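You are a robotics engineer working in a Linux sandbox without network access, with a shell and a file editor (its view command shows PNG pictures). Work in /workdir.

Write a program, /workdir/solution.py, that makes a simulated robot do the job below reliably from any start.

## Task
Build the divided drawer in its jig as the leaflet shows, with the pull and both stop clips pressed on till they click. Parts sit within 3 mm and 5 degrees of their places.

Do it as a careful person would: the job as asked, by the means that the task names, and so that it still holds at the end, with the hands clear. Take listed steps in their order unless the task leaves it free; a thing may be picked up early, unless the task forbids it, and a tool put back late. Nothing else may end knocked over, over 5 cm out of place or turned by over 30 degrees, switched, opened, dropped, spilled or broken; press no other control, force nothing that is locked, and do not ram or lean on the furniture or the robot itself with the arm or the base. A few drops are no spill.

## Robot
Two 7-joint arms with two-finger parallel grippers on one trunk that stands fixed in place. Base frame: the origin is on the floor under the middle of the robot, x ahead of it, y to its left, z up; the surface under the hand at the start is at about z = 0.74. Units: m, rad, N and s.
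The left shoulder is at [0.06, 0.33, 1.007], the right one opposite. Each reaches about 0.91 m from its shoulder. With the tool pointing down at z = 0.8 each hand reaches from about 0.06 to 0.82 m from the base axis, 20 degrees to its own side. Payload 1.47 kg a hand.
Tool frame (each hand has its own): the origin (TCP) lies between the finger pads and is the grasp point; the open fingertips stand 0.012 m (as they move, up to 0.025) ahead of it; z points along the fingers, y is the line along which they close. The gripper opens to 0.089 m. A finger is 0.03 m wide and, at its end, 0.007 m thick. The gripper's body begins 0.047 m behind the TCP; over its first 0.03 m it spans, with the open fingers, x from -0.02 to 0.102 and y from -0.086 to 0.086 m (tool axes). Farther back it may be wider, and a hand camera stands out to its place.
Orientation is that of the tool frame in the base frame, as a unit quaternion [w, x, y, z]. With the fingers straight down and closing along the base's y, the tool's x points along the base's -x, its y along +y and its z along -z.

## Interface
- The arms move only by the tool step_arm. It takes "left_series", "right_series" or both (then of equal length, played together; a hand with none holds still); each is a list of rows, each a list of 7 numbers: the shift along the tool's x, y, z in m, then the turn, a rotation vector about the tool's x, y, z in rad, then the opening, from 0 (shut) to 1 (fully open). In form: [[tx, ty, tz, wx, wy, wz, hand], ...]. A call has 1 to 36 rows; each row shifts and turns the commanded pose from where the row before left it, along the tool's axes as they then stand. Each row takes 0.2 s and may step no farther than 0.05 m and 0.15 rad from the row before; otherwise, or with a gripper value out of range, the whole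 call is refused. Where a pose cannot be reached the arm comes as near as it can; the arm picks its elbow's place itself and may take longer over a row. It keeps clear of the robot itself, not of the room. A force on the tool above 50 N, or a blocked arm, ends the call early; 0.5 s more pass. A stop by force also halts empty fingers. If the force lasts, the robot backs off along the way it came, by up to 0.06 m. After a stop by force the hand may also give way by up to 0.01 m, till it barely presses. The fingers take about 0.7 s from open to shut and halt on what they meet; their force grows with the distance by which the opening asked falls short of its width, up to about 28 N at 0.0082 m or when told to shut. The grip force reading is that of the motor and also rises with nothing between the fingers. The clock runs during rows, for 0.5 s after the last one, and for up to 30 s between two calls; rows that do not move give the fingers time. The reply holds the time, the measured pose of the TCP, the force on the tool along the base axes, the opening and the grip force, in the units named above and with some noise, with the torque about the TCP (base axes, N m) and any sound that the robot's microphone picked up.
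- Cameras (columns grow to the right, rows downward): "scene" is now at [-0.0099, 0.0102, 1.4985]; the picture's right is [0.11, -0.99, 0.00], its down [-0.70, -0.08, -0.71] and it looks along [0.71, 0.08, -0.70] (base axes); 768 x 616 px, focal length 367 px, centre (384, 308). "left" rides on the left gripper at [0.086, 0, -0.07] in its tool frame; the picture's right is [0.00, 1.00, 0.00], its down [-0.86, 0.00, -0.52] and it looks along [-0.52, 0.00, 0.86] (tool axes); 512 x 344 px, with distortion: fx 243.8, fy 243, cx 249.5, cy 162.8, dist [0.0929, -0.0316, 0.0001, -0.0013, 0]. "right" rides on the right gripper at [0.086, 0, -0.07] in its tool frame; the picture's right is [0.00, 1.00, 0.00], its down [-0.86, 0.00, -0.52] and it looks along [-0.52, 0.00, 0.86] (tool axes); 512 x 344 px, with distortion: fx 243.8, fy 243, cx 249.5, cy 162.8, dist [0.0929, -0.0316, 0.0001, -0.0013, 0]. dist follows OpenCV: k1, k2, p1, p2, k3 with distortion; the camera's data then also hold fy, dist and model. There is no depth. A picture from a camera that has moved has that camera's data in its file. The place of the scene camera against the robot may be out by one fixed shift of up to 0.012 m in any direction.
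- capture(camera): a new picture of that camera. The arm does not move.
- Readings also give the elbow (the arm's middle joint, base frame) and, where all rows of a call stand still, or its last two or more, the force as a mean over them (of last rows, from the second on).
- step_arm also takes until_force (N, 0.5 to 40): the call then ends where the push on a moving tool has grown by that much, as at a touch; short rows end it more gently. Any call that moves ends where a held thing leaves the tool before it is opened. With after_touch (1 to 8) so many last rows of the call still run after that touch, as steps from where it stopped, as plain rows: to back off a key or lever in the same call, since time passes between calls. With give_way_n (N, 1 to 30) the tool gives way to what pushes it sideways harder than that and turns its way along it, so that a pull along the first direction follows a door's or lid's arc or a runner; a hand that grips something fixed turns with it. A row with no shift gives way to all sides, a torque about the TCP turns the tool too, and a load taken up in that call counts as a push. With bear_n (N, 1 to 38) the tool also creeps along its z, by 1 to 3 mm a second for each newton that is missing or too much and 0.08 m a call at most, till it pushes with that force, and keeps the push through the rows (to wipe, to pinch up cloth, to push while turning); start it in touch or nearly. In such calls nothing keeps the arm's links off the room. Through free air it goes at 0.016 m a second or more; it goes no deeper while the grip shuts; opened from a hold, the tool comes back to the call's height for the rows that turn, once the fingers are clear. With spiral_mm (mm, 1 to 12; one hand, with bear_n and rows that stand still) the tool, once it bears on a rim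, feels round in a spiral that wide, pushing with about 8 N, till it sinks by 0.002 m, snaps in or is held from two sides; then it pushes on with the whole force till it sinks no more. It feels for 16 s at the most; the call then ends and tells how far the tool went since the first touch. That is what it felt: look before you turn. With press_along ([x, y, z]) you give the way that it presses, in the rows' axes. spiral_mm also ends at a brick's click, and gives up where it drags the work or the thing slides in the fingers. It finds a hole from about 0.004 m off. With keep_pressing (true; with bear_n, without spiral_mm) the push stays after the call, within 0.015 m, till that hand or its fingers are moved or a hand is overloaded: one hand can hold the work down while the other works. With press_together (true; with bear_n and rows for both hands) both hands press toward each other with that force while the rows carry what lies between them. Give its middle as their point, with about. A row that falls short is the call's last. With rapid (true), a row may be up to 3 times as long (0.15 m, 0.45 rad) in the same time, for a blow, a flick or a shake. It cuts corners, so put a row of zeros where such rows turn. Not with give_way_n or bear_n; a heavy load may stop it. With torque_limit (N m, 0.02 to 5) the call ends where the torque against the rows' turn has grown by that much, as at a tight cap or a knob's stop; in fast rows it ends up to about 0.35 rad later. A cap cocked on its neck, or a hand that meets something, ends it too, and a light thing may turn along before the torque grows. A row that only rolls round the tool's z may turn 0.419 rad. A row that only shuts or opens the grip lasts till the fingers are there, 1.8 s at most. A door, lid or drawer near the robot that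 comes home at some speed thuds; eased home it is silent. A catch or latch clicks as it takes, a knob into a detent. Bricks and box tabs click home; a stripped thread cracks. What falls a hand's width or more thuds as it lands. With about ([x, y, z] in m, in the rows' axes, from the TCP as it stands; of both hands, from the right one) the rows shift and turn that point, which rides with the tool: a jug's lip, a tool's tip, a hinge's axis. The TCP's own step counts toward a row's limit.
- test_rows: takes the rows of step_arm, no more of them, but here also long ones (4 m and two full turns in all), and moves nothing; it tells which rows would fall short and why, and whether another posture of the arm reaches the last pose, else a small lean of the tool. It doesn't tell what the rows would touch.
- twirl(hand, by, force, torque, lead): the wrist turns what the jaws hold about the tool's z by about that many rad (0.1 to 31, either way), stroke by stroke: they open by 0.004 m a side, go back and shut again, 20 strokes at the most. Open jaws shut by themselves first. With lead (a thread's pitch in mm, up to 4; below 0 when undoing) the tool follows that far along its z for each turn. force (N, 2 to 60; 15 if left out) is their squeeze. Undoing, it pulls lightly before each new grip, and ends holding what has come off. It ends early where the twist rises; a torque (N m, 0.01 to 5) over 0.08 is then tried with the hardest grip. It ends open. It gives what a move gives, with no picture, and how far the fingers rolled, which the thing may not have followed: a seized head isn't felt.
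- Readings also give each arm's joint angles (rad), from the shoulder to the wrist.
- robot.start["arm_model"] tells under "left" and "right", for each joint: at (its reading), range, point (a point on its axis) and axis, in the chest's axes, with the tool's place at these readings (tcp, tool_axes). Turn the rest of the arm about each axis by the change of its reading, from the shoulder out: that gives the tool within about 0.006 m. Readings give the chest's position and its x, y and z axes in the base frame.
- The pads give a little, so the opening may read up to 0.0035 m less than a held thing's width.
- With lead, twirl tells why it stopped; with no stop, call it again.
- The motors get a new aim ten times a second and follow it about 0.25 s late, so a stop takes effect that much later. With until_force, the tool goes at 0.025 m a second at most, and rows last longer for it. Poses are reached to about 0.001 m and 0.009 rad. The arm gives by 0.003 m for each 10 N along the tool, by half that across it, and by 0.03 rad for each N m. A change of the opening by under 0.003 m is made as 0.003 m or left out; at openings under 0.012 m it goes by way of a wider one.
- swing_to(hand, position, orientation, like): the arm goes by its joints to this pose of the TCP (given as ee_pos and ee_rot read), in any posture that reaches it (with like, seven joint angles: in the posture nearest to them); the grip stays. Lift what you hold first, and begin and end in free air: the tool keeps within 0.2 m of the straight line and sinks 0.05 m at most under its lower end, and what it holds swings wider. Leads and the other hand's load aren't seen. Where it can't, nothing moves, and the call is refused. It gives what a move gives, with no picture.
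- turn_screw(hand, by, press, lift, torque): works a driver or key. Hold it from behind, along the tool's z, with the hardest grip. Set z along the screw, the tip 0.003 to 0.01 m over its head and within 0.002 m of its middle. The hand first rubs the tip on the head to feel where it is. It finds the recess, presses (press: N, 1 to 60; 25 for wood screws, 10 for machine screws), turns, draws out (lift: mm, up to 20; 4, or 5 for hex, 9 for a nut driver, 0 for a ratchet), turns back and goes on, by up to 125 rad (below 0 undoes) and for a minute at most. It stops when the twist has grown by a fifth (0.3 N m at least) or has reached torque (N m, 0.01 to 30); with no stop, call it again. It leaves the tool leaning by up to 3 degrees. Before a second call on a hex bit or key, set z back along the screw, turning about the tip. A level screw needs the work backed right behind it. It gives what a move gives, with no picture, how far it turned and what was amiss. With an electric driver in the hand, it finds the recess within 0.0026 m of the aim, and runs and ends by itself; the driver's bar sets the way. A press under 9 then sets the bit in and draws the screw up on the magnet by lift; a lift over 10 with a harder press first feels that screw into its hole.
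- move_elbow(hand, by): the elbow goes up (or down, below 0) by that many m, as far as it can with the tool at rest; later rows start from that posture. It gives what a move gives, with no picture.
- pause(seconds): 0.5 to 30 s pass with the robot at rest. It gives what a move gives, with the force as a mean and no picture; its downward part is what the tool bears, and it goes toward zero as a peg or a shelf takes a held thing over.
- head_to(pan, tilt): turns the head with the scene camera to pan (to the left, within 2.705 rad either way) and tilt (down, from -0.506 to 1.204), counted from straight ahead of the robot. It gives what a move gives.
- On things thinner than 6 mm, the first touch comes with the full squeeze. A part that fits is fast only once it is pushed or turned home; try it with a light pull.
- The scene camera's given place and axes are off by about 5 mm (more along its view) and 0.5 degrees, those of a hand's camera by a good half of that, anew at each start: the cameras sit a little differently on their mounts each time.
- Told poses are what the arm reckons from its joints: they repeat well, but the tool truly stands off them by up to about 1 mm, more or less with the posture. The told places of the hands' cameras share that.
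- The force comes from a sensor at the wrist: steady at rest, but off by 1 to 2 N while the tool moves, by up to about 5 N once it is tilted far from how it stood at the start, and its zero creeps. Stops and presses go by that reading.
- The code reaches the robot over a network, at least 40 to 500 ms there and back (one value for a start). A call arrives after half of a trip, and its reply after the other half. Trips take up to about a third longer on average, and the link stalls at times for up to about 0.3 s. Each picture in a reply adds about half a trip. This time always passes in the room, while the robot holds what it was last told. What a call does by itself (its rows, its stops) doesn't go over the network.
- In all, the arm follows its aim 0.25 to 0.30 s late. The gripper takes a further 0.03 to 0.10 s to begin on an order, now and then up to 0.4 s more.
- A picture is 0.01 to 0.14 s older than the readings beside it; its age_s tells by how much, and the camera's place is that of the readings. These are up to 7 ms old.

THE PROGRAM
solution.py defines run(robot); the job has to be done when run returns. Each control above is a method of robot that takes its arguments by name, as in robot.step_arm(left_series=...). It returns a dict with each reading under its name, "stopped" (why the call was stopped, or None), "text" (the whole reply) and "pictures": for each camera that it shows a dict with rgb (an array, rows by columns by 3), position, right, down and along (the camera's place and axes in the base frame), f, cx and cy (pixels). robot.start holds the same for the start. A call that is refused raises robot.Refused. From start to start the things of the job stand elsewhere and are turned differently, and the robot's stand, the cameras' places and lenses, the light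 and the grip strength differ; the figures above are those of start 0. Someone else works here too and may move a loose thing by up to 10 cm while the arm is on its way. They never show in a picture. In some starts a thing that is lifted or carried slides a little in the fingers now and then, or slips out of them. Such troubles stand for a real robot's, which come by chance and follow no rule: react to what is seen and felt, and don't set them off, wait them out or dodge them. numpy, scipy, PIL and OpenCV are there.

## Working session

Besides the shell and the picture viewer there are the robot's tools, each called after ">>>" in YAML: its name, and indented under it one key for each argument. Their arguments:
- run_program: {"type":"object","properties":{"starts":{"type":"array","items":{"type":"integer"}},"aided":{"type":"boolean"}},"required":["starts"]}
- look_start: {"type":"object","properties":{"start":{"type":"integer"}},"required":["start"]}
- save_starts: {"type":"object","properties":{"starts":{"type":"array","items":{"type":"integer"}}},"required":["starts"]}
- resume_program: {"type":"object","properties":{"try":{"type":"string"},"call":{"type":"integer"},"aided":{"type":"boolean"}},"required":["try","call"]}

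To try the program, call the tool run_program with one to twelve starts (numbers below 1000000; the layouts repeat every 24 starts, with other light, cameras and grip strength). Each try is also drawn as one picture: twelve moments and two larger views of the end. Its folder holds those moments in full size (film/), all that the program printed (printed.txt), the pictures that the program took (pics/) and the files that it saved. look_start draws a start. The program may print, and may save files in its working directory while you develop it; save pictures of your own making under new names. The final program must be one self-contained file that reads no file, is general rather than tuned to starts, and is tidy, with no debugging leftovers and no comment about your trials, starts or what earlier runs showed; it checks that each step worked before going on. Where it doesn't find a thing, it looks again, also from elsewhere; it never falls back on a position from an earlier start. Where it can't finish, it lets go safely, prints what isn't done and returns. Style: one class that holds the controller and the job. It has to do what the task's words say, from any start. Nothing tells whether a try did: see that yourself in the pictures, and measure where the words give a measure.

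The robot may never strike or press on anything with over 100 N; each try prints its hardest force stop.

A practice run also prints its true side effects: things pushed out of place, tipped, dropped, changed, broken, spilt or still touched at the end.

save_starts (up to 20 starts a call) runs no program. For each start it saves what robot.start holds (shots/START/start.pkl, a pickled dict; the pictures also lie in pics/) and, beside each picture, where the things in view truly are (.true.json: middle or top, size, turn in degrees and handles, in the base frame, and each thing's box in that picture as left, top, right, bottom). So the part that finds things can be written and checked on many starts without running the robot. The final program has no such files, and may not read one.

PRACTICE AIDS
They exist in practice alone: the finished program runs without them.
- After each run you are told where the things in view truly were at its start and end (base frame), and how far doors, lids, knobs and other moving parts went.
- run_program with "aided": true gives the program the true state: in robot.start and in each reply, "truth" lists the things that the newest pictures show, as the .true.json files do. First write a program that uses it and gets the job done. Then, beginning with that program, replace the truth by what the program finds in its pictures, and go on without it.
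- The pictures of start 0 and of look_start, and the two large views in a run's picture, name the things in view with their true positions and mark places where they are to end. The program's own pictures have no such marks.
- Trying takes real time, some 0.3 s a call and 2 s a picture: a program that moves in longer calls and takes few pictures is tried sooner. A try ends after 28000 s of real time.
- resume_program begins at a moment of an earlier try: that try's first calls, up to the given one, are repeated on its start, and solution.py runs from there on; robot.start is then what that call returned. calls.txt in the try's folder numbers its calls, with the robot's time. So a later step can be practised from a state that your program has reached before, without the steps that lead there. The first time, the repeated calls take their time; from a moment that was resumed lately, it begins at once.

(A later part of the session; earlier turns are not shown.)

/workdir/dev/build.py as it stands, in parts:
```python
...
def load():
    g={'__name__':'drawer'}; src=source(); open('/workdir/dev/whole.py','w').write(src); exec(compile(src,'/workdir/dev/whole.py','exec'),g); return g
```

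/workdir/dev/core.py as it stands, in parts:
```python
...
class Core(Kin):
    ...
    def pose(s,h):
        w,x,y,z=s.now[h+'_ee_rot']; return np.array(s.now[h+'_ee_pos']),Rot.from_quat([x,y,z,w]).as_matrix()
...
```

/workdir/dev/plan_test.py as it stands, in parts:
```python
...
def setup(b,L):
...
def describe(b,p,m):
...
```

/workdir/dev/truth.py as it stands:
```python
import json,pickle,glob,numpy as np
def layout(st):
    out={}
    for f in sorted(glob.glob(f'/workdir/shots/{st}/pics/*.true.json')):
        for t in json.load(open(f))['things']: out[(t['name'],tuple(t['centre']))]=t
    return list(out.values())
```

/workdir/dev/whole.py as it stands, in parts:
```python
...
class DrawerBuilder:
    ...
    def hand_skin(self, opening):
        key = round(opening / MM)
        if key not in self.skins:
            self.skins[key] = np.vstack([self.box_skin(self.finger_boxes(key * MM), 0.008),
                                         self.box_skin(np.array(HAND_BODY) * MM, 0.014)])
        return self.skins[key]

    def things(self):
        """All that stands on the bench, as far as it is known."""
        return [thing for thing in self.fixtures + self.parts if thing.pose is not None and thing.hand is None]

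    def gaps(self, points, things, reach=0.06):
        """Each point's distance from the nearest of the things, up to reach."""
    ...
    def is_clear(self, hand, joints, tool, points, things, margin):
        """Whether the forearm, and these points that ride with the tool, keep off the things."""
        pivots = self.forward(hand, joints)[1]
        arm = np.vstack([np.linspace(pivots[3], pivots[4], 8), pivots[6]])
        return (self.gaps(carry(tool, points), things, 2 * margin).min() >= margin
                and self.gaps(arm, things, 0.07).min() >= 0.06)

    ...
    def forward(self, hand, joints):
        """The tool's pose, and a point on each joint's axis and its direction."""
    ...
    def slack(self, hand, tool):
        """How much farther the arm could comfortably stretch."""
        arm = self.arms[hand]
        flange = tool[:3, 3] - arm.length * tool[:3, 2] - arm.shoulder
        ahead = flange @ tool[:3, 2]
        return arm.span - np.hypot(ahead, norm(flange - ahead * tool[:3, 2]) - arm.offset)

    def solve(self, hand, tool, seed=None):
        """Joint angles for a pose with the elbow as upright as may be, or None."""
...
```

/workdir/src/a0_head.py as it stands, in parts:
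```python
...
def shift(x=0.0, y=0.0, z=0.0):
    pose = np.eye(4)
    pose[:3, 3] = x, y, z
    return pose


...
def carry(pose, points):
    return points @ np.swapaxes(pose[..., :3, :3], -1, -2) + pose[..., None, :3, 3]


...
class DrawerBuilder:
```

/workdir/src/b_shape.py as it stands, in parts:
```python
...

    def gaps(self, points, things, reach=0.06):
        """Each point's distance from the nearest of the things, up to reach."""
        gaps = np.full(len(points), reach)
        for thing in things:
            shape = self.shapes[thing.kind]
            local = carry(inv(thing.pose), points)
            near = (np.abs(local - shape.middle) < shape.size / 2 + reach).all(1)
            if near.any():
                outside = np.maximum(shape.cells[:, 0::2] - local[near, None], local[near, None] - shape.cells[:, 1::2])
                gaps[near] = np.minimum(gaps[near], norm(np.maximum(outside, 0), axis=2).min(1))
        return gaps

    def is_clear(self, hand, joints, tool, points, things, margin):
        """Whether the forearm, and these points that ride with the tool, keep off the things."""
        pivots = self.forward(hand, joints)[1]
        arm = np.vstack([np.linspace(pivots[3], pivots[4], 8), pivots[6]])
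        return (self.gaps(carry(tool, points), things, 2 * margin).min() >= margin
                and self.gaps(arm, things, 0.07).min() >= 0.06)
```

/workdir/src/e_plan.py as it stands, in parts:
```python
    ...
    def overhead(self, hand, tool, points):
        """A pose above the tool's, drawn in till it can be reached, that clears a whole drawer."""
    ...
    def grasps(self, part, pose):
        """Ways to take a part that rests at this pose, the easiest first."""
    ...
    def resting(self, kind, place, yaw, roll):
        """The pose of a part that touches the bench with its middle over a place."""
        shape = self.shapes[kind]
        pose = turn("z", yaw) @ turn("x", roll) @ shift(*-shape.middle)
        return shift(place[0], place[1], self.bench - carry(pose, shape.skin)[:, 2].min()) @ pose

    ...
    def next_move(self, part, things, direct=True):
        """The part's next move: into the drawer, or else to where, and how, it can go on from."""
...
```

View /workdir/dev/b.png

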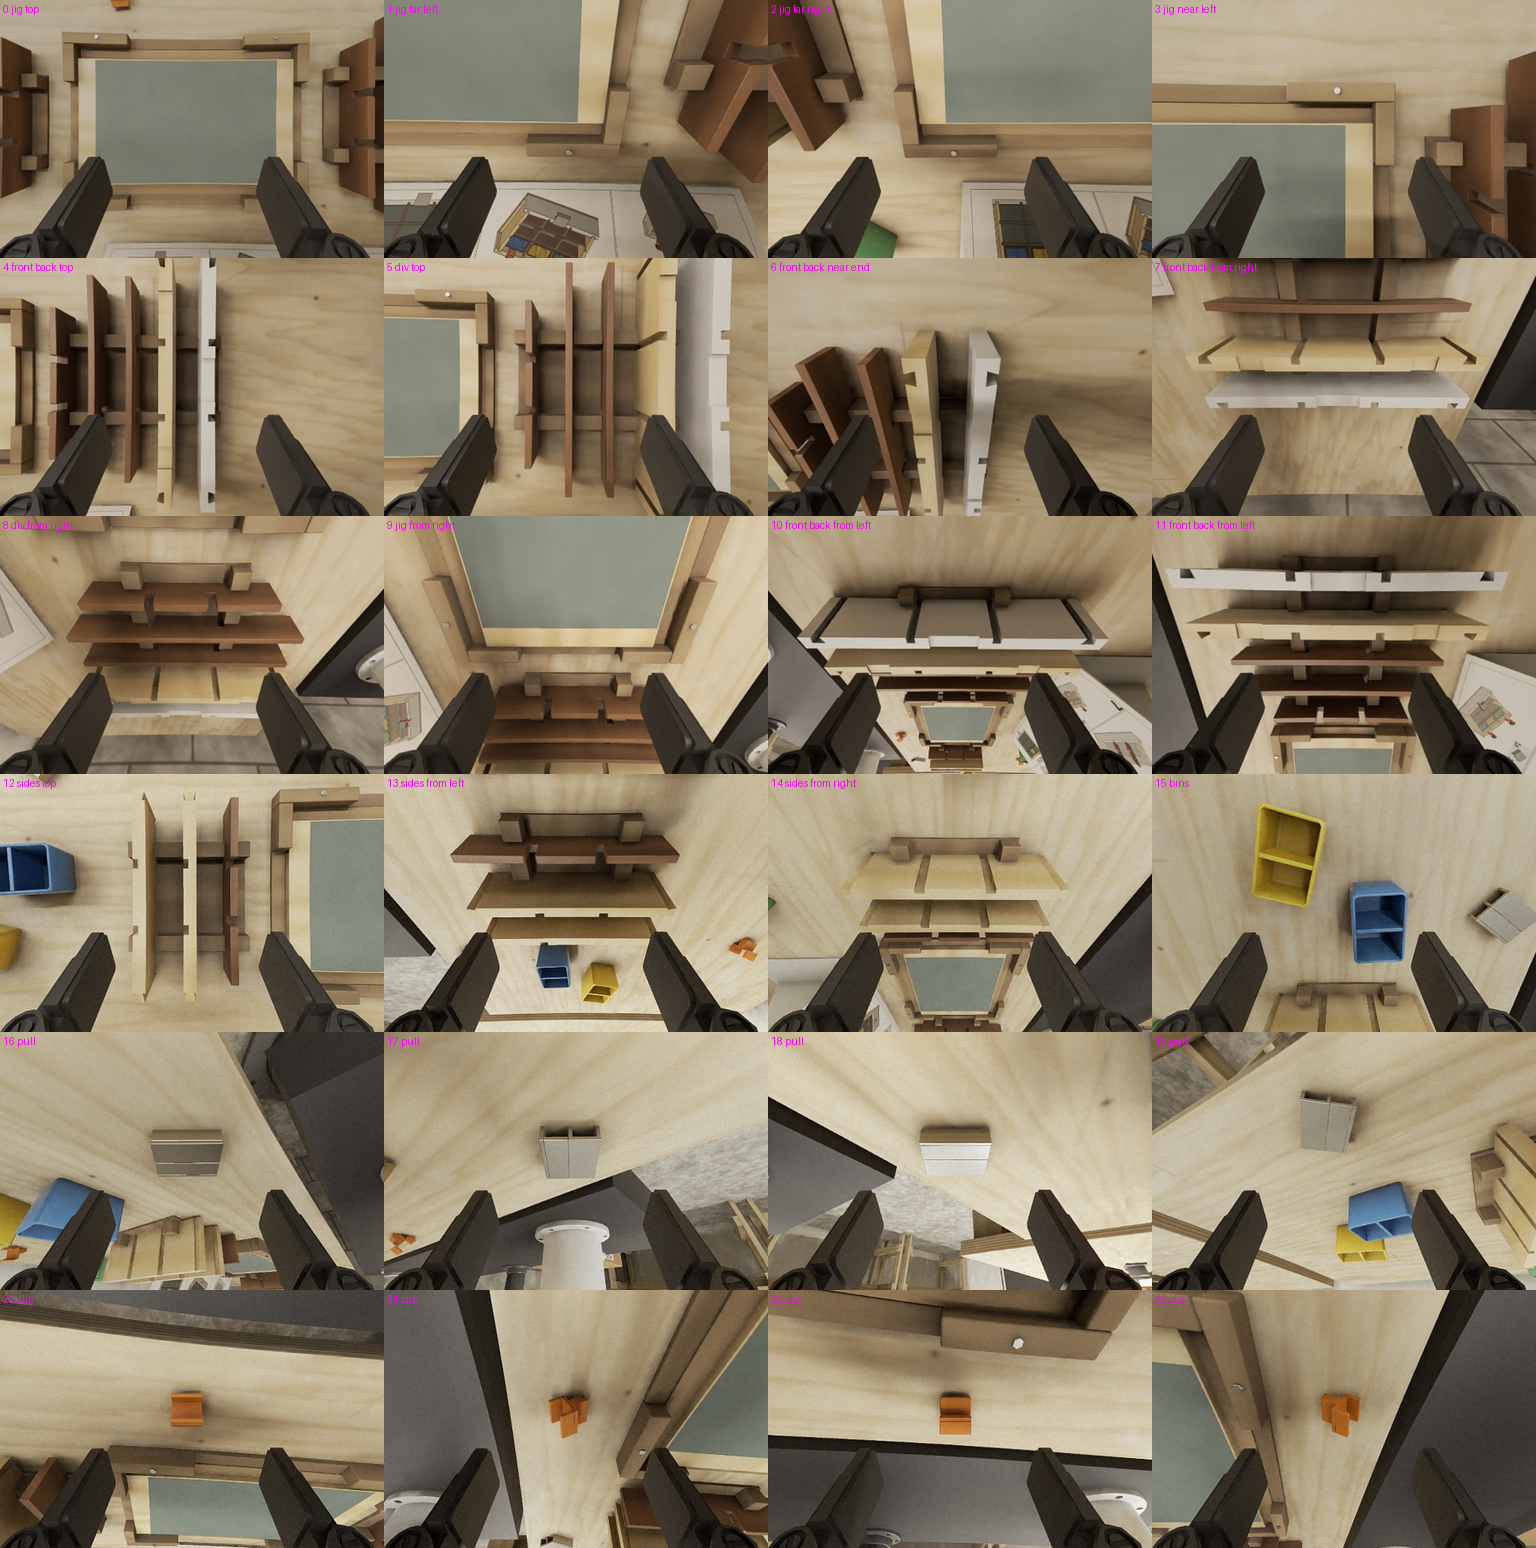

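View /workdir/runs/011_start10/film.png

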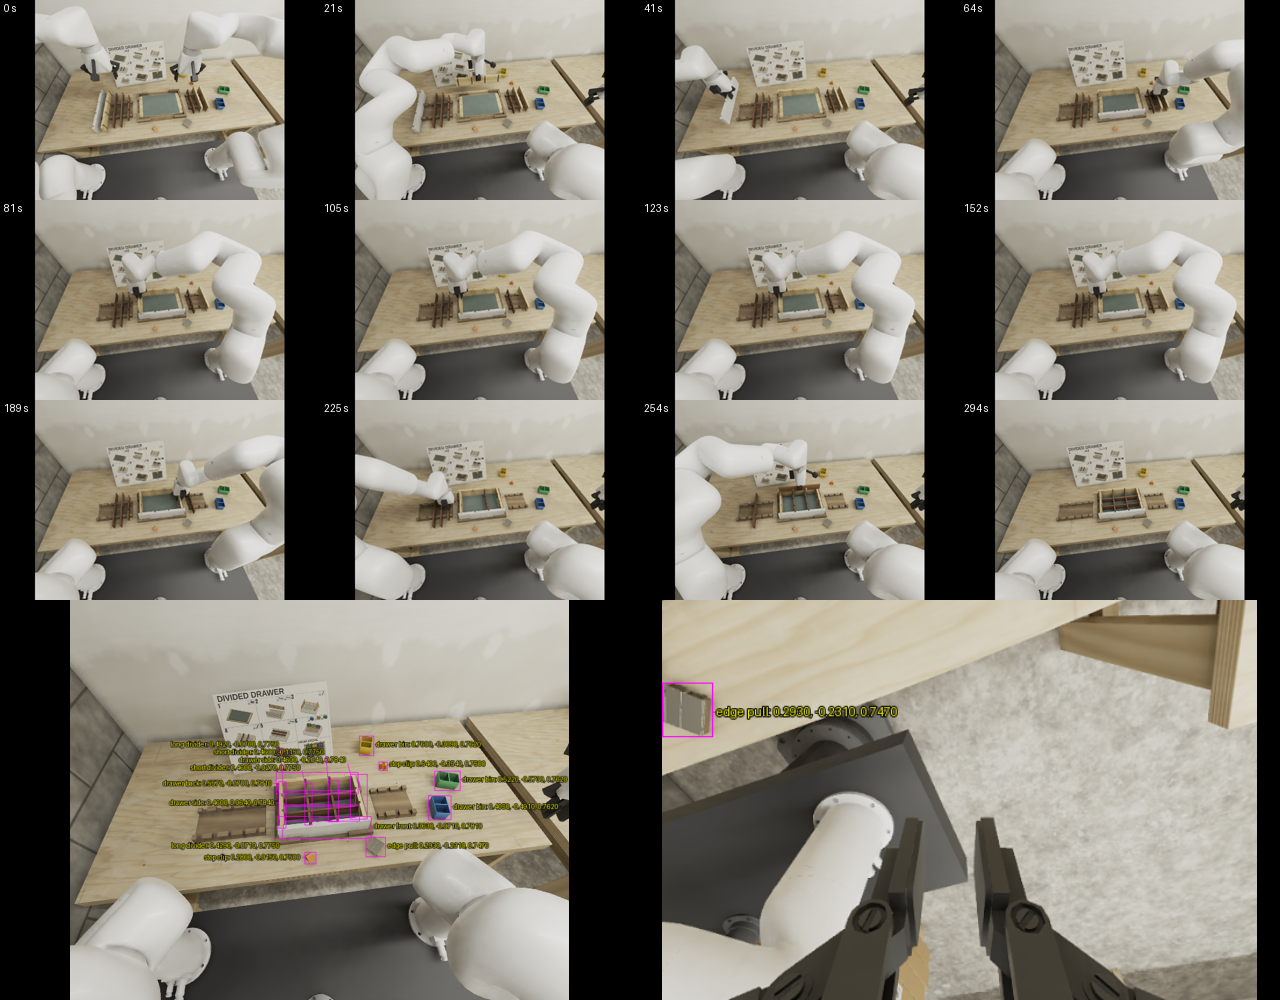

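View /workdir/dev/a.png

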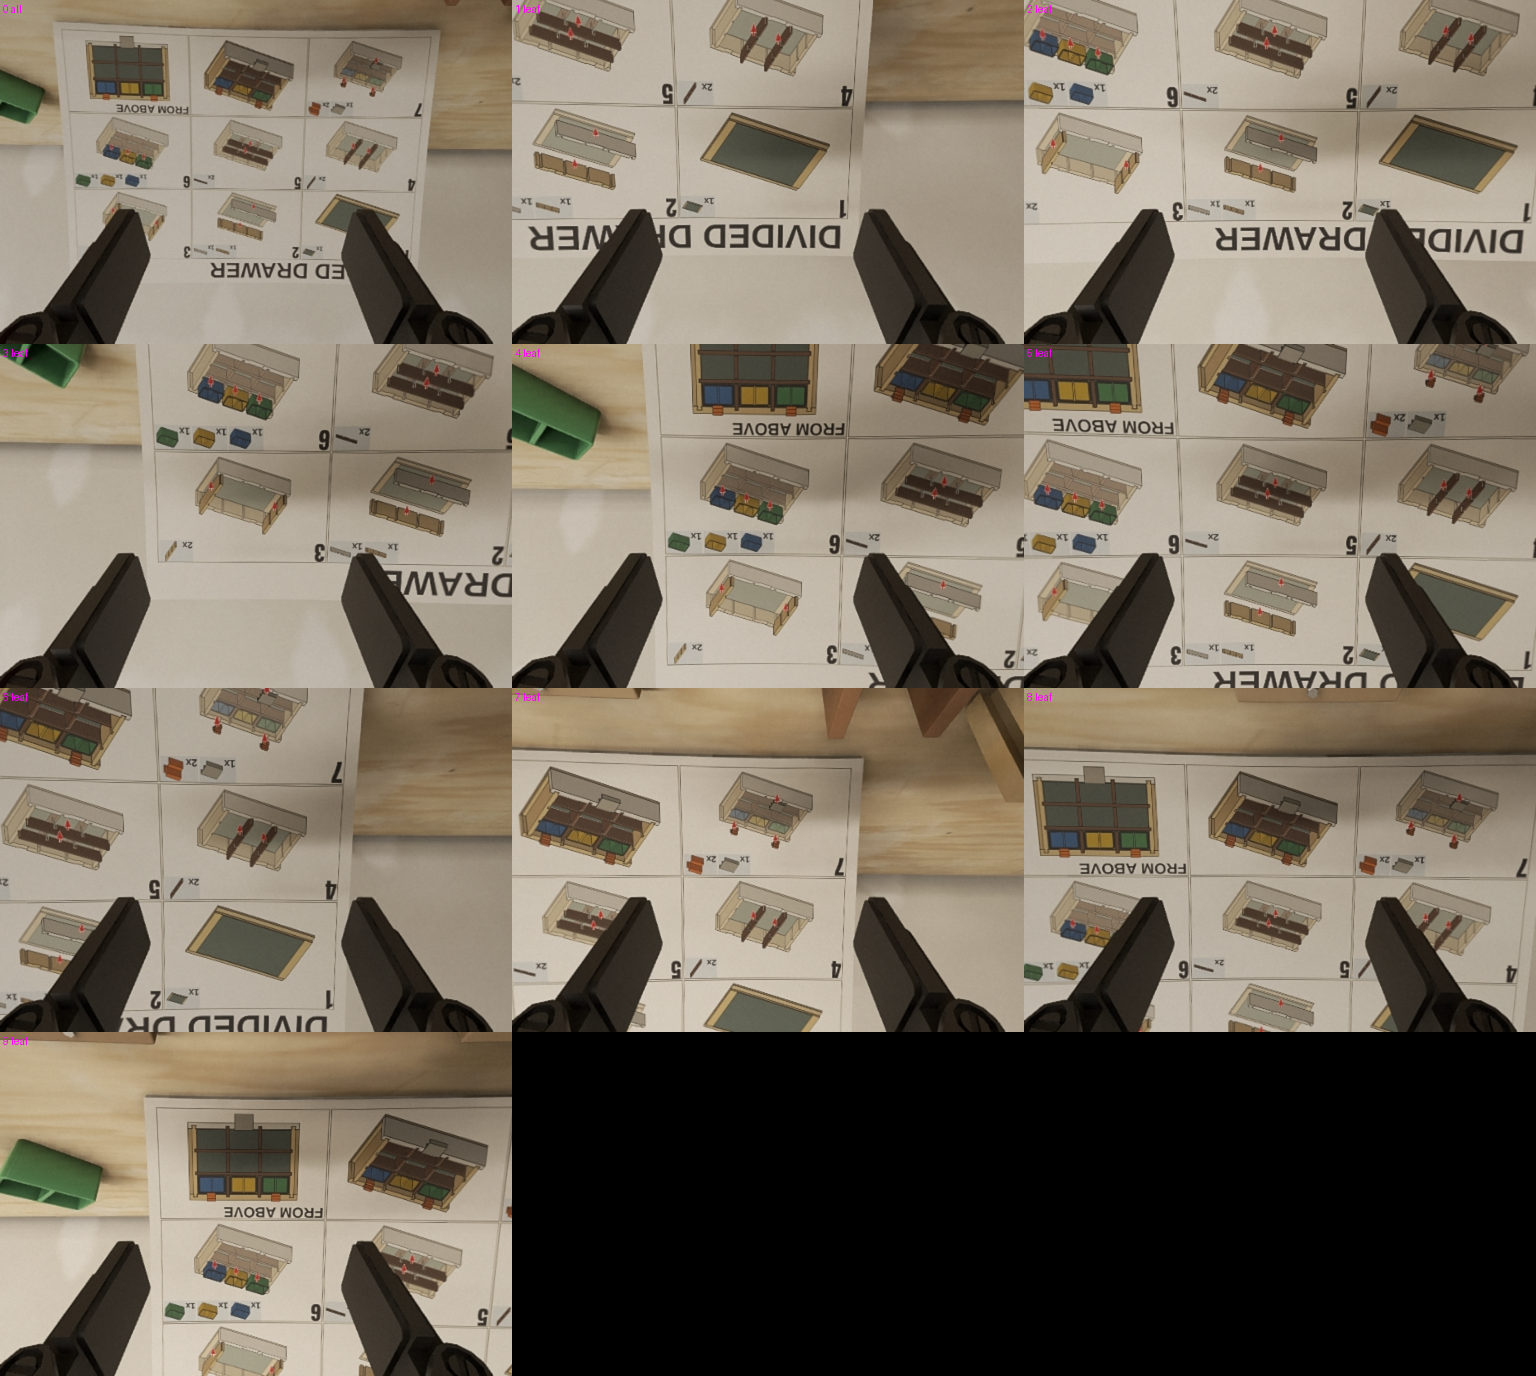

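```bash
cd /workdir; cat > dev/t.py <<'E'
import sys; sys.path.insert(0,'/workdir/dev')
from plan_test import *
np.set_printoptions(precision=4,suppress=True,linewidth=170)
st=1
b=DrawerBuilder(Record(start=pickle.load(open(f'/workdir/shots/{st}/start.pkl','rb')))); setup(b,layout(st))
for p in b.parts[:11]: p.pose=b.jig.pose@p.place
def why(hand,tool,grasp,part,things):
    opened, shut = b.hand_skin(grasp.opening), b.hand_skin(grasp.width)
    r=[]
    for th in things:
        g=b.gaps(carry(tool,opened),[th],0.004).min()
        g2=b.gaps(carry(tool,shut),[th],0.004).min()
        if min(g,g2)<0.003: r.append((th.name,round(g*1e3,1),round(g2*1e3,1)))
    return round(b.slack(hand,tool),3), b.solve(hand,tool) is not None, r
p=b.parts[11]
for g in [g for g in b.grasps(p,p.pose) if g.final][:4]:
    print('pick',why('right',p.pose@g.approach,g,p,b.things()))
    print('  place',why('right',b.jig.pose@p.place@g.pose,g,p,[t for t in b.things() if t is not p]))
p=b.parts[12]
print(p.pose, carry(p.pose,b.shapes['clip'].skin)[:,2].min(),carry(p.pose,b.shapes['clip'].skin)[:,2].max())
for g in b.grasps(p,p.pose)[:30]:
    T=p.pose@g.approach
    print('pick',T[:3,2],why('right',T,g,p,b.things()))
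up=b.resting('clip',(0.4,-0.45),0,0)
for g in b.grasps(p,up)[:8]:
    print('place',why('right',b.jig.pose@p.place@g.pose,g,p,[t for t in b.things() if t is not p]))
E
time python3 dev/t.py
```

```text
pick (np.float64(0.49), False, [('bench', np.float64(4.0), np.float64(2.2)), ('pull', np.float64(4.0), np.float64(0.0))])
  place (np.float64(0.313), True, [])
pick (np.float64(0.49), True, [('bench', np.float64(4.0), np.float64(2.2)), ('pull', np.float64(4.0), np.float64(0.0))])
  place (np.float64(0.313), False, [])
pick (np.float64(0.442), True, [('bench', np.float64(4.0), np.float64(2.2)), ('pull', np.float64(4.0), np.float64(0.0))])
  place (np.float64(0.274), True, [])
pick (np.float64(0.534), False, [('bench', np.float64(4.0), np.float64(2.2)), ('pull', np.float64(4.0), np.float64(0.0))])
  place (np.float64(0.349), False, [])
[[-0.1045  0.4822  0.8698  0.2198]
 [ 0.9945  0.0507  0.0914 -0.1153]
 [ 0.      0.8746 -0.4848  0.7568]
 [ 0.      0.      0.      1.    ]] 0.7397141864879937 0.7668454613155518
pick [-0.  0. -1.] (np.float64(0.439), True, [('bench', np.float64(3.4), np.float64(2.7)), ('left clip', np.float64(4.0), np.float64(0.0))])
pick [ 0. -0. -1.] (np.float64(0.439), True, [('bench', np.float64(3.4), np.float64(2.7)), ('left clip', np.float64(4.0), np.float64(0.0))])
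pick [-0.1727 -0.0182 -0.9848] (np.float64(0.405), True, [('bench', np.float64(3.4), np.float64(2.7)), ('left clip', np.float64(4.0), np.float64(0.0))])
pick [ 0.1727  0.0182 -0.9848] (np.float64(0.468), True, [('bench', np.float64(3.4), np.float64(2.7)), ('left clip', np.float64(4.0), np.float64(0.0))])
pick [ 0.  0. -1.] (np.float64(0.439), False, [('bench', np.float64(2.9), np.float64(2.2)), ('front', np.float64(1.9), np.float64(4.0)), ('left clip', np.float64(4.0), np.float64(1.5))])
pick [-0. -0. -1.] (np.float64(0.439), True, [('bench', np.float64(2.9), np.float64(2.2)), ('front', np.float64(1.9), np.float64(4.0)), ('left clip', np.float64(4.0), np.float64(1.5))])
pick [-0.  0. -1.] (np.float64(0.439), True, [('left clip', np.float64(4.0), np.float64(0.0))])
pick [ 0. -0. -1.] (np.float64(0.439), True, [('left clip', np.float64(4.0), np.float64(0.0))])
pick [ 0.  0. -1.] (np.float64(0.442), False, [('bench', np.float64(2.9), np.float64(2.2)), ('front', np.float64(1.5), np.float64(4.0)), ('left clip', np.float64(4.0), np.float64(1.5))])
pick [ 0.  0. -1.] (np.float64(0.436), False, [('bench', np.float64(2.9), np.float64(2.2)), ('front', np.float64(2.4), np.float64(4.0)), ('left clip', np.float64(4.0), np.float64(1.5))])
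pick [-0. -0. -1.] (np.float64(0.436), True, [('bench', np.float64(2.9), np.float64(2.2)), ('front', np.float64(2.4), np.float64(4.0)), ('left clip', np.float64(4.0), np.float64(1.5))])
pick [-0. -0. -1.] (np.float64(0.442), True, [('bench', np.float64(2.9), np.float64(2.2)), ('front', np.float64(1.5), np.float64(4.0)), ('left clip', np.float64(4.0), np.float64(1.5))])
pick [-0.3401 -0.0358 -0.9397] (np.float64(0.368), True, [('bench', np.float64(3.3), np.float64(2.7)), ('left clip', np.float64(4.0), np.float64(0.0))])
pick [ 0.3401  0.0358 -0.9397] (np.float64(0.49), False, [('bench', np.float64(3.3), np.float64(2.7)), ('left clip', np.float64(4.0), np.float64(0.0))])
pick [ 0.  0. -1.] (np.float64(0.445), False, [('bench', np.float64(2.9), np.float64(2.2)), ('front', np.float64(1.1), np.float64(4.0)), ('left clip', np.float64(4.0), np.float64(1.5))])
pick [ 0.  0. -1.] (np.float64(0.433), False, [('bench', np.float64(2.9), np.float64(2.2)), ('front', np.float64(2.8), np.float64(4.0)), ('left clip', np.float64(4.0), np.float64(1.5))])
pick [-0. -0. -1.] (np.float64(0.433), True, [('bench', np.float64(2.9), np.float64(2.2)), ('front', np.float64(2.8), np.float64(4.0)), ('left clip', np.float64(4.0), np.float64(1.5))])
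pick [-0. -0. -1.] (np.float64(0.445), True, [('bench', np.float64(2.9), np.float64(2.2)), ('front', np.float64(1.1), np.float64(4.0)), ('left clip', np.float64(4.0), np.float64(1.5))])
pick [-0.0182  0.1727 -0.9848] (np.float64(0.469), False, [('bench', np.float64(2.9), np.float64(2.2)), ('front', np.float64(0.9), np.float64(4.0)), ('left clip', np.float64(4.0), np.float64(0.2))])
pick [ 0.0182 -0.1727 -0.9848] (np.float64(0.404), True, [('bench', np.float64(2.9), np.float64(2.2)), ('front', np.float64(2.8), np.float64(4.0)), ('left clip', np.float64(4.0), np.float64(0.2))])
pick [-0.1727 -0.0182 -0.9848] (np.float64(0.404), True, [('left clip', np.float64(4.0), np.float64(0.0))])
pick [ 0.1727  0.0182 -0.9848] (np.float64(0.468), True, [('left clip', np.float64(4.0), np.float64(0.0))])
pick [-0.0182  0.1727 -0.9848] (np.float64(0.471), False, [('bench', np.float64(2.9), np.float64(2.2)), ('front', np.float64(0.5), np.float64(4.0)), ('left clip', np.float64(4.0), np.float64(0.2))])
pick [-0.0182  0.1727 -0.9848] (np.float64(0.466), False, [('bench', np.float64(2.9), np.float64(2.2)), ('front', np.float64(1.3), np.float64(4.0)), ('left clip', np.float64(4.0), np.float64(0.9))])
pick [ 0.0182 -0.1727 -0.9848] (np.float64(0.401), True, [('bench', np.float64(2.9), np.float64(2.2)), ('left clip', np.float64(4.0), np.float64(0.2))])
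pick [ 0.0182 -0.1727 -0.9848] (np.float64(0.407), True, [('bench', np.float64(2.9), np.float64(2.2)), ('front', np.float64(2.4), np.float64(4.0)), ('left clip', np.float64(4.0), np.float64(0.9))])
pick [-0.4973 -0.0523 -0.866 ] (np.float64(0.33), True, [('bench', np.float64(3.3), np.float64(2.7)), ('front', np.float64(0.0), np.float64(0.0)), ('right side', np.float64(2.1), np.float64(2.1)), ('left clip', np.float64(4.0), np.float64(0.0))])
pick [ 0.4973  0.0523 -0.866 ] (np.float64(0.503), False, [('bench', np.float64(3.3), np.float64(2.7)), ('left clip', np.float64(4.0), np.float64(0.0))])
pick [-0.0182  0.1727 -0.9848] (np.float64(0.474), False, [('bench', np.float64(2.9), np.float64(2.2)), ('front', np.float64(0.1), np.float64(4.0)), ('left clip', np.float64(4.0), np.float64(0.2))])
pick [-0.0182  0.1727 -0.9848] (np.float64(0.464), False, [('bench', np.float64(2.9), np.float64(2.2)), ('front', np.float64(1.7), np.float64(4.0)), ('left clip', np.float64(4.0), np.float64(0.9))])
place (np.float64(0.109), True, [('back', np.float64(2.5), np.float64(1.8))])
place (np.float64(0.109), True, [('back', np.float64(2.5), np.float64(1.8))])
place (np.float64(0.072), True, [])
place (np.float64(0.143), True, [])
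place (np.float64(0.035), True, [])
place (np.float64(0.174), True, [])
place (np.float64(0.001), True, [('back', np.float64(2.4), np.float64(1.8))])
place (np.float64(0.199), True, [('back', np.float64(2.4), np.float64(1.8))])
real	0m1.049s
user	0m1.147s
sys	0m0.040s
```

```bash
cd /workdir; cat > dev/t.py <<'E'
import sys; sys.path.insert(0,'/workdir/dev')
from plan_test import *
np.set_printoptions(precision=3,suppress=True,linewidth=170)
st=1
b=DrawerBuilder(Record(start=pickle.load(open(f'/workdir/shots/{st}/start.pkl','rb')))); setup(b,layout(st))
for p in b.parts[:11]: p.pose=b.jig.pose@p.place
def access(self, hand, tool, grasp, part, rise, things):
        above = shift(z=rise) @ tool
        if min(self.slack(hand, tool), self.slack(hand, above)) < 0:
            return 'slack'
        opened, shut = self.hand_skin(grasp.opening), self.hand_skin(grasp.width)
        others = [thing for thing in things if thing.name != part.name]
        if (self.gaps(carry(tool, opened), things, 0.004).min() < 0.0018
                or self.gaps(carry(tool, shut), others, 0.004).min() < 0.0012):
            return 'gap'
        joints = self.solve(hand, tool)
        if joints is None: return 'ik'
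        if not self.is_clear(hand, joints, tool, opened, things, 0.0018):
            return 'clear'
        loaded = np.vstack([opened, carry(inv(grasp.pose), self.shapes[part.kind].skin)])
        top = self.overhead(hand, above, loaded)
        raised = self.solve(hand, top, joints)
        if raised is None or np.abs(raised - joints).max() > 0.9:
            return 'raise'
        for share in (0.3, 0.6, 1):
            pose = shift(*(top - above)[:3, 3] * share) @ above
            if not self.is_clear(hand, raised, pose, loaded, others, 0.005):
                return 'lift'
        return joints
p=b.parts[11]
print(b.arms['right'].limits)
for g in [g for g in b.grasps(p,p.pose) if g.final][:14]:
    T=p.pose@g.approach
    print(T[:3,2],T[:3,0],access(b,'right',T,g,p,.04,b.things()), access(b,'right',b.jig.pose@p.place@g.pose,g,p,.022,[t for t in b.things() if t is not p]))
p=b.parts[12]
for g in [g for g in b.grasps(p,p.pose) if abs(g.pose[2,2])>.45]:
    T=p.pose@g.approach
    print(T[:3,2],g.pose[:3,2],g.width,access(b,'right',T,g,p,.04,b.things()))
E
time python3 dev/t.py | cut -c1-220 | head -70
```

```text
[[-2.964 -1.935 -2.964  0.038 -2.964 -1.568 -2.964]
 [ 2.964  1.969  2.964  3.069  2.964  3.017  2.964]]
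[ 0.  0. -1.] [-0.799  0.602  0.   ] ik [ 0.902 -0.01   0.003  2.505  0.     0.647  2.476]
[-0. -0. -1.] [ 0.799 -0.602  0.   ] clear ik
[-0.139  0.105 -0.985] [-0.787  0.593  0.174] clear [ 0.952  0.078  0.003  2.36  -0.134  0.851  2.622]
[ 0.139 -0.105 -0.985] [ 0.787 -0.593  0.174] ik ik
[-0.273  0.206 -0.94 ] [-0.75   0.566  0.342] ik [ 1.004  0.189  0.004  2.205 -0.212  1.057  2.712]
[ 0.273 -0.206 -0.94 ] [ 0.75  -0.566  0.342] gap ik
[-0.399  0.301 -0.866] [-0.692  0.521  0.5  ] ik [ 1.048  0.307  0.004  2.057 -0.265  1.254  2.767]
[ 0.399 -0.301 -0.866] [ 0.692 -0.521  0.5  ] gap ik
[-0.513  0.387 -0.766] [-0.612  0.461  0.643] ik [ 1.088  0.44   0.004  1.901 -0.305  1.447  2.803]
[ 0.513 -0.387 -0.766] [ 0.612 -0.461  0.643] gap ik
[-0.565  0.426 -0.707] [-0.565  0.426  0.707] raise [ 1.106  0.511  0.004  1.821 -0.322  1.542  2.814]
[ 0.565 -0.426 -0.707] [ 0.565 -0.426  0.707] gap ik
[-0.654  0.493 -0.574] [-0.458  0.345  0.819] raise [ 1.136  0.659  0.004  1.659 -0.356  1.728  2.827]
[ 0.654 -0.493 -0.574] [ 0.458 -0.345  0.819] gap ik
[-0.  0. -1.] [ 0.    -0.875  0.485] 0.024000000000000007 clear
[ 0. -0. -1.] [-0.    -0.875  0.485] 0.024000000000000007 clear
[ 0.173  0.018 -0.985] [-0.    -0.777  0.629] 0.024000000000000007 clear
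[ 0.  0. -1.] [-0.    -0.875  0.485] 0.032003900913721316 ik
[-0. -0. -1.] [-0.    -0.875  0.485] 0.032003900913721316 clear
[-0.  0. -1.] [ 0.    -0.875  0.485] 0.024000000000000007 clear
[ 0. -0. -1.] [-0.    -0.875  0.485] 0.024000000000000007 clear
[ 0.  0. -1.] [-0.    -0.875  0.485] 0.032003900913721316 gap
[ 0.  0. -1.] [-0.    -0.875  0.485] 0.032003900913721316 ik
[-0. -0. -1.] [-0.    -0.875  0.485] 0.032003900913721316 clear
[-0. -0. -1.] [-0.    -0.875  0.485] 0.032003900913721316 gap
[ 0.34   0.036 -0.94 ] [-0.    -0.656  0.755] 0.024000000000000007 ik
[ 0.  0. -1.] [-0.    -0.875  0.485] 0.032003900913721316 gap
[ 0.  0. -1.] [-0.    -0.875  0.485] 0.032003900913721316 ik
[-0. -0. -1.] [-0.    -0.875  0.485] 0.032003900913721316 clear
[-0. -0. -1.] [-0.    -0.875  0.485] 0.032003900913721316 gap
[-0.018  0.173 -0.985] [ 0.174 -0.861  0.477] 0.032003900913721316 gap
[ 0.018 -0.173 -0.985] [-0.174 -0.861  0.477] 0.032003900913721316 [ 0.957 -0.103  0.004  2.819 -0.212  0.568  2.614]
[ 0.173  0.018 -0.985] [-0.    -0.777  0.629] 0.024000000000000007 clear
[-0.018  0.173 -0.985] [ 0.174 -0.861  0.477] 0.032003900913721316 gap
[-0.018  0.173 -0.985] [ 0.174 -0.861  0.477] 0.032003900913721316 gap
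[ 0.018 -0.173 -0.985] [-0.174 -0.861  0.477] 0.032003900913721316 [ 0.966 -0.093  0.004  2.808 -0.209  0.57   2.621]
[ 0.018 -0.173 -0.985] [-0.174 -0.861  0.477] 0.032003900913721316 [ 0.948 -0.112  0.004  2.829 -0.215  0.566  2.608]
[ 0.497  0.052 -0.866] [-0.    -0.515  0.857] 0.024000000000000007 ik
[-0.018  0.173 -0.985] [ 0.174 -0.861  0.477] 0.032003900913721316 gap
[-0.018  0.173 -0.985] [ 0.174 -0.861  0.477] 0.032003900913721316 gap
[ 0.018 -0.173 -0.985] [-0.174 -0.861  0.477] 0.032003900913721316 [ 0.976 -0.084  0.003  2.798 -0.207  0.572  2.627]
[ 0.018 -0.173 -0.985] [-0.174 -0.861  0.477] 0.032003900913721316 [ 0.938 -0.121  0.004  2.84  -0.218  0.564  2.601]
[-0.036  0.34  -0.94 ] [ 0.342 -0.822  0.456] 0.032003900913721316 gap
[ 0.036 -0.34  -0.94 ] [-0.342 -0.822  0.456] 0.032003900913721316 [ 1.04  -0.001 -0.004  2.686 -0.299  0.764  2.751]
[ 0.34   0.036 -0.94 ] [-0.    -0.656  0.755] 0.024000000000000007 ik
[-0.036  0.34  -0.94 ] [ 0.342 -0.822  0.456] 0.032003900913721316 gap
[-0.036  0.34  -0.94 ] [ 0.342 -0.822  0.456] 0.032003900913721316 gap
[ 0.036 -0.34  -0.94 ] [-0.342 -0.822  0.456] 0.032003900913721316 [ 1.048  0.008 -0.004  2.675 -0.295  0.767  2.755]
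[ 0.036 -0.34  -0.94 ] [-0.342 -0.822  0.456] 0.032003900913721316 [ 1.032 -0.01  -0.003  2.697 -0.304  0.761  2.747]
[ 0.639  0.067 -0.766] [-0.    -0.358  0.934] 0.024000000000000007 ik
[-0.  0. -1.] [ 0.    -0.875  0.485] 0.024000000000000007 clear
[-0.  0. -1.] [ 0.    -0.875  0.485] 0.024000000000000007 clear
[-0. -0. -1.] [-0.    -0.875  0.485] 0.024000000000000007 clear
[ 0. -0. -1.] [-0.    -0.875  0.485] 0.024000000000000007 clear
[-0.036  0.34  -0.94 ] [ 0.342 -0.822  0.456] 0.032003900913721316 gap
[-0.036  0.34  -0.94 ] [ 0.342 -0.822  0.456] 0.032003900913721316 gap
[ 0.036 -0.34  -0.94 ] [-0.342 -0.822  0.456] 0.032003900913721316 [ 1.055  0.017 -0.003  2.663 -0.291  0.77   2.758]
[ 0.036 -0.34  -0.94 ] [-0.342 -0.822  0.456] 0.032003900913721316 [ 1.024 -0.019 -0.004  2.709 -0.308  0.757  2.744]
[ 0.703  0.074 -0.707] [-0.    -0.276  0.961] 0.024000000000000007 ik
[ 0.497  0.052 -0.866] [-0.    -0.515  0.857] 0.024000000000000007 ik
[ 0.762  0.08  -0.643] [-0.    -0.191  0.982] 0.024000000000000007 ik
[ 0.168 -0.042 -0.985] [-0.    -0.777  0.629] 0.024000000000000007 clear
[ 0.156  0.076 -0.985] [-0.    -0.777  0.629] 0.024000000000000007 ik
[ 0.815  0.086 -0.574] [-0.    -0.105  0.995] 0.024000000000000007 ik
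[ 0.639  0.067 -0.766] [-0.    -0.358  0.934] 0.024000000000000007 ik
[-0.861 -0.091 -0.5  ] [-0.    -0.857 -0.515] 0.024000000000000007 gap
[ 0.861  0.091 -0.5  ] [-0.    -0.017  1.   ] 0.024000000000000007 ik
[ 0.332 -0.083 -0.94 ] [-0.    -0.656  0.755] 0.024000000000000007 clear
real	0m1.615s
user	0m1.779s
sys	0m0.037s
```

```bash
cd /workdir; cat > dev/t2.py <<'E'
import sys; sys.path.insert(0,'/workdir/dev')
from plan_test import *
np.set_printoptions(precision=3,suppress=True,linewidth=170)
st=1
b=DrawerBuilder(Record(start=pickle.load(open(f'/workdir/shots/{st}/start.pkl','rb')))); setup(b,layout(st))
a=b.arms['right']; print(a.points, a.axes, carry(inv(a.tool),a.points), a.length,a.offset,a.span, sep='\n')
p=b.parts[12]
g=b.grasps(p,p.pose)[0]; T=p.pose@g.approach; j=b.solve('right',T); piv=b.forward('right',j)[1]; print(j,piv)
arm = np.vstack([np.linspace(piv[3], piv[4], 8), piv[6]])
for th in b.things(): print(th.name,b.gaps(arm,[th],.07).min())
E
python3 dev/t2.py | head -60; cat dev/kin.py
```

```text
[[ 0.06  -0.33   1.007]
 [ 0.06  -0.33   1.007]
 [-0.004 -0.501  1.235]
 [ 0.044 -0.494  1.254]
 [ 0.367 -0.357  1.245]
 [ 0.367 -0.357  1.245]
 [ 0.433 -0.319  1.148]]
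[[ 0.     0.     1.   ]
 [-0.936  0.351  0.   ]
 [-0.22  -0.586  0.78 ]
 [-0.323  0.798  0.508]
 [ 0.849  0.482 -0.217]
 [-0.494  0.87  -0.   ]
 [ 0.001  0.    -1.   ]]
[[ 0.373 -0.011 -0.009]
 [ 0.373 -0.011 -0.009]
 [ 0.437 -0.182 -0.238]
 [ 0.389 -0.175 -0.257]
 [ 0.066 -0.038 -0.247]
 [ 0.066 -0.038 -0.247]
 [-0.     0.    -0.15 ]]
0.24675003239350057
0.07597046474654728
0.6378748842923136
[ 0.9   -0.176  0.003  2.94   0.002  0.377 -2.345] [[ 0.06  -0.33   1.007]
 [ 0.06  -0.33   1.007]
 [ 0.028 -0.37   1.295]
 [ 0.06  -0.329  1.304]
 [ 0.183 -0.174  1.014]
 [ 0.183 -0.174  1.014]
 [ 0.23  -0.114  0.918]]
bench 0.07
trunk 0.047633581880936075
jig 0.07
bottom 0.07
felt 0.07
leaflet 0.07
rack 0.07
rack 0.07
rack 0.07
rack 0.07
rack 0.07
rack 0.07
rack 0.07
rack 0.07
back 0.07
front 0.07
left side 0.07
right side 0.07
right short divider 0.07
left short divider 0.07
far long divider 0.07
near long divider 0.07
green bin 0.07
yellow bin 0.07
blue bin 0.07
pull 0.07
left clip 0.07
right clip 0.07
import numpy as np, cv2, pickle, time
from scipy.spatial.transform import Rotation as Rot
DOWN=np.array([[-1.,0,0],[0,1,0],[0,0,-1]])
def rot(v): return cv2.Rodrigues(np.asarray(v,float))[0]
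def rvec(R): return Rot.from_matrix(R).as_rotvec()
def rz(a): return rot([0,0,np.radians(a)])
def ry(a): return rot([0,np.radians(a),0])
def rx(a): return rot([np.radians(a),0,0])
class Kin:
    def __init__(s,start):
        s.m={}
        o=np.array(start['chest position']); A=np.array(start['chest axes']).T
        for h in('left','right'):
            m=start['arm_model'][h]
            ax=np.array(m['axis'])@A.T; ax/=np.linalg.norm(ax,axis=1,keepdims=True)
            u,_,v=np.linalg.svd(A@np.array(m['tool_axes']).T)
            s.m[h]=dict(at=np.array(m['at']),rng=np.array(m['range']),pt=np.array(m['point'])@A.T+o,ax=ax,tcp=A@np.array(m['tcp'])+o,R=u@v)
    def fk(s,h,q):
        m=s.m[h];R=np.eye(3);t=np.zeros(3);P=np.empty((7,3));A=np.empty((7,3))
        for i in range(7):
            P[i]=R@m['pt'][i]+t;A[i]=R@m['ax'][i]
            R=R@rot(m['ax'][i]*(q[i]-m['at'][i])); t=P[i]-R@m['pt'][i]
        return R@m['tcp']+t,R@m['R'],P,A
    def ik(s,h,p,R,seed=None,swing=0.):
        m=s.m[h];lo,hi=m['rng'][:,0]+0.06,m['rng'][:,1]-0.06
        if seed is None:
            d=p-0.247*R[:,2]-m['pt'][0]
            q=np.array([-np.arctan2(d[1],d[0]),0.3,0,1.5,0,1.0,0.])
            _,R0,_,_=s.fk(h,q)
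            D=R0.T@R; q[6]=np.clip(-np.arctan2(D[1,0]-D[0,1],D[0,0]+D[1,1]),lo[6],hi[6])
        else:q=np.array(seed,float)
        for it in range(80):
            t,Rq,P,A=s.fk(h,q)
            e=np.r_[p-t,0.3*rvec(R@Rq.T),0.003*(swing-q[2])]
            J=np.vstack([np.cross(A,t-P).T,0.3*A.T,[0,0,0.003,0,0,0,0]])
            dq=np.linalg.solve(J.T@J+1e-5*np.eye(7),J.T@e)
            stuck=((q<=lo)&(dq<0))|((q>=hi)&(dq>0))
            if stuck.any():
                J[:,stuck]=0; dq=np.linalg.solve(J.T@J+1e-5*np.eye(7),J.T@e)
            q=np.clip(q+dq/max(1,np.abs(dq).max()/0.3),lo,hi)
            if np.abs(dq).max()<2e-3:break
        return q,np.linalg.norm(e[:6]),it
```

```bash
cd /workdir; python3 - <<'E'
import re
s=open('src/b_shape.py').read()
old=s[s.index('    def gaps(self'):]
new='''    def gaps(self, points, things, reach=0.06):
        """Each point's distance from the nearest of the things, up to reach."""
        gaps = np.full(len(points), reach)
        middle, spread = (points.max(0) + points.min(0)) / 2, np.ptp(points, axis=0) / 2
        for thing in things:
            shape, spin, origin = self.shapes[thing.kind], thing.pose[:3, :3], thing.pose[:3, 3]
            half = shape.size / 2 + reach
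            if (np.abs((middle - origin) @ spin - shape.middle) > half + spread @ np.abs(spin)).any():
                continue
            local = (points - origin) @ spin
            near = (np.abs(local - shape.middle) < half).all(1)
            if near.any():
                outside = np.maximum(shape.cells[:, 0::2] - local[near, None], local[near, None] - shape.cells[:, 1::2])
                gaps[near] = np.minimum(gaps[near], norm(np.maximum(outside, 0), axis=2).min(1))
        return gaps

    def is_clear(self, hand, joints, tool, points, things, margin):
        """Whether the forearm, and these points that ride with the tool, keep off the things."""
        pivots = self.forward(hand, joints)[1]
        arm = np.vstack([np.linspace(pivots[3], pivots[4], 8), pivots[6]])
        return (self.gaps(carry(tool, points), things, margin).min() >= margin
                and self.gaps(arm, [thing for thing in things if thing.kind != "trunk"], 0.06).min() >= 0.06)

'''
open('src/b_shape.py','w').write(s.replace(old,new))
E
cat > dev/t2.py <<'E'
import sys; sys.path.insert(0,'/workdir/dev')
from plan_test import *
import cProfile,pstats
st=1
b=DrawerBuilder(Record(start=pickle.load(open(f'/workdir/shots/{st}/start.pkl','rb')))); setup(b,layout(st))
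for p in b.parts[:11]: p.pose=b.jig.pose@p.place
print(len(b.hand_skin(.04)), {k:(len(s.cells),len(s.skin),len(s.points)) for k,s in b.shapes.items()})
for p in b.parts[11:13]:
    pr=cProfile.Profile(); pr.enable(); m=b.next_move(p,b.things()); pr.disable(); print(m and describe(b,p,m))
    pstats.Stats(pr).sort_stats('cumtime').print_stats(14)
E
timeout 500 python3 dev/t2.py | cut -c1-150 | grep -v '^$'
```

```text
1696 {'bottom': (2, 1426, 350), 'felt': (1, 560, 196), 'front': (25, 1132, 760), 'back': (28, 1164, 821), 'side': (16, 1176, 598), 'short divider': (4
R10
         89324 function calls (89316 primitive calls) in 0.100 seconds
   Ordered by: cumulative time
   List reduced from 164 to 14 due to restriction <14>
   ncalls  tottime  percall  cumtime  percall filename:lineno(function)
        1    0.000    0.000    0.100    0.100 /workdir/dev/whole.py:455(next_move)
        1    0.000    0.000    0.100    0.100 /workdir/dev/whole.py:408(final_move)
        1    0.000    0.000    0.088    0.088 /workdir/dev/whole.py:389(best_move)
       14    0.000    0.000    0.088    0.006 /workdir/dev/whole.py:299(access)
       10    0.008    0.001    0.066    0.007 /workdir/dev/whole.py:263(solve)
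       13    0.000    0.000    0.065    0.005 /workdir/dev/whole.py:383(test)
      208    0.011    0.000    0.020    0.000 /workdir/dev/whole.py:244(forward)
      189    0.004    0.000    0.016    0.000 /workdir/dev/whole.py:87(rotation_vector)
       39    0.008    0.000    0.016    0.000 /workdir/dev/whole.py:204(gaps)
        1    0.001    0.001    0.012    0.012 /workdir/dev/whole.py:331(grasps)
     2018    0.011    0.000    0.011    0.000 {Rodrigues}
       12    0.000    0.000    0.010    0.001 /workdir/dev/whole.py:220(is_clear)
     2494    0.008    0.000    0.008    0.000 {method 'reduce' of 'numpy.ufunc' objects}
None
         53607970 function calls (53607490 primitive calls) in 136.175 seconds
   Ordered by: cumulative time
   List reduced from 174 to 14 due to restriction <14>
   ncalls  tottime  percall  cumtime  percall filename:lineno(function)
        1    0.000    0.000  136.178  136.178 /workdir/dev/whole.py:455(next_move)
    290/2    0.096    0.000  135.023   67.512 /workdir/dev/whole.py:436(set_down)
      288    0.003    0.000  134.857    0.468 /workdir/dev/whole.py:471(stand_up)
   117314    0.712    0.000  127.124    0.001 /workdir/dev/whole.py:299(access)
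     1752    0.437    0.000  116.789    0.067 /workdir/dev/whole.py:389(best_move)
   119778   56.184    0.000  108.903    0.001 /workdir/dev/whole.py:204(gaps)
  6818739   47.457    0.000   47.457    0.000 {method 'reduce' of 'numpy.ufunc' objects}
   216790    0.152    0.000   19.287    0.000 /workdir/dev/whole.py:383(test)
   780653    0.273    0.000   17.314    0.000 {method 'all' of 'numpy.ndarray' objects}
39032/38840    0.020    0.000   13.685    0.000 {built-in method builtins.any}
    11866    0.005    0.000   13.556    0.001 /workdir/dev/whole.py:442(<genexpr>)
     2311    1.454    0.001   12.481    0.005 /workdir/dev/whole.py:263(solve)
```

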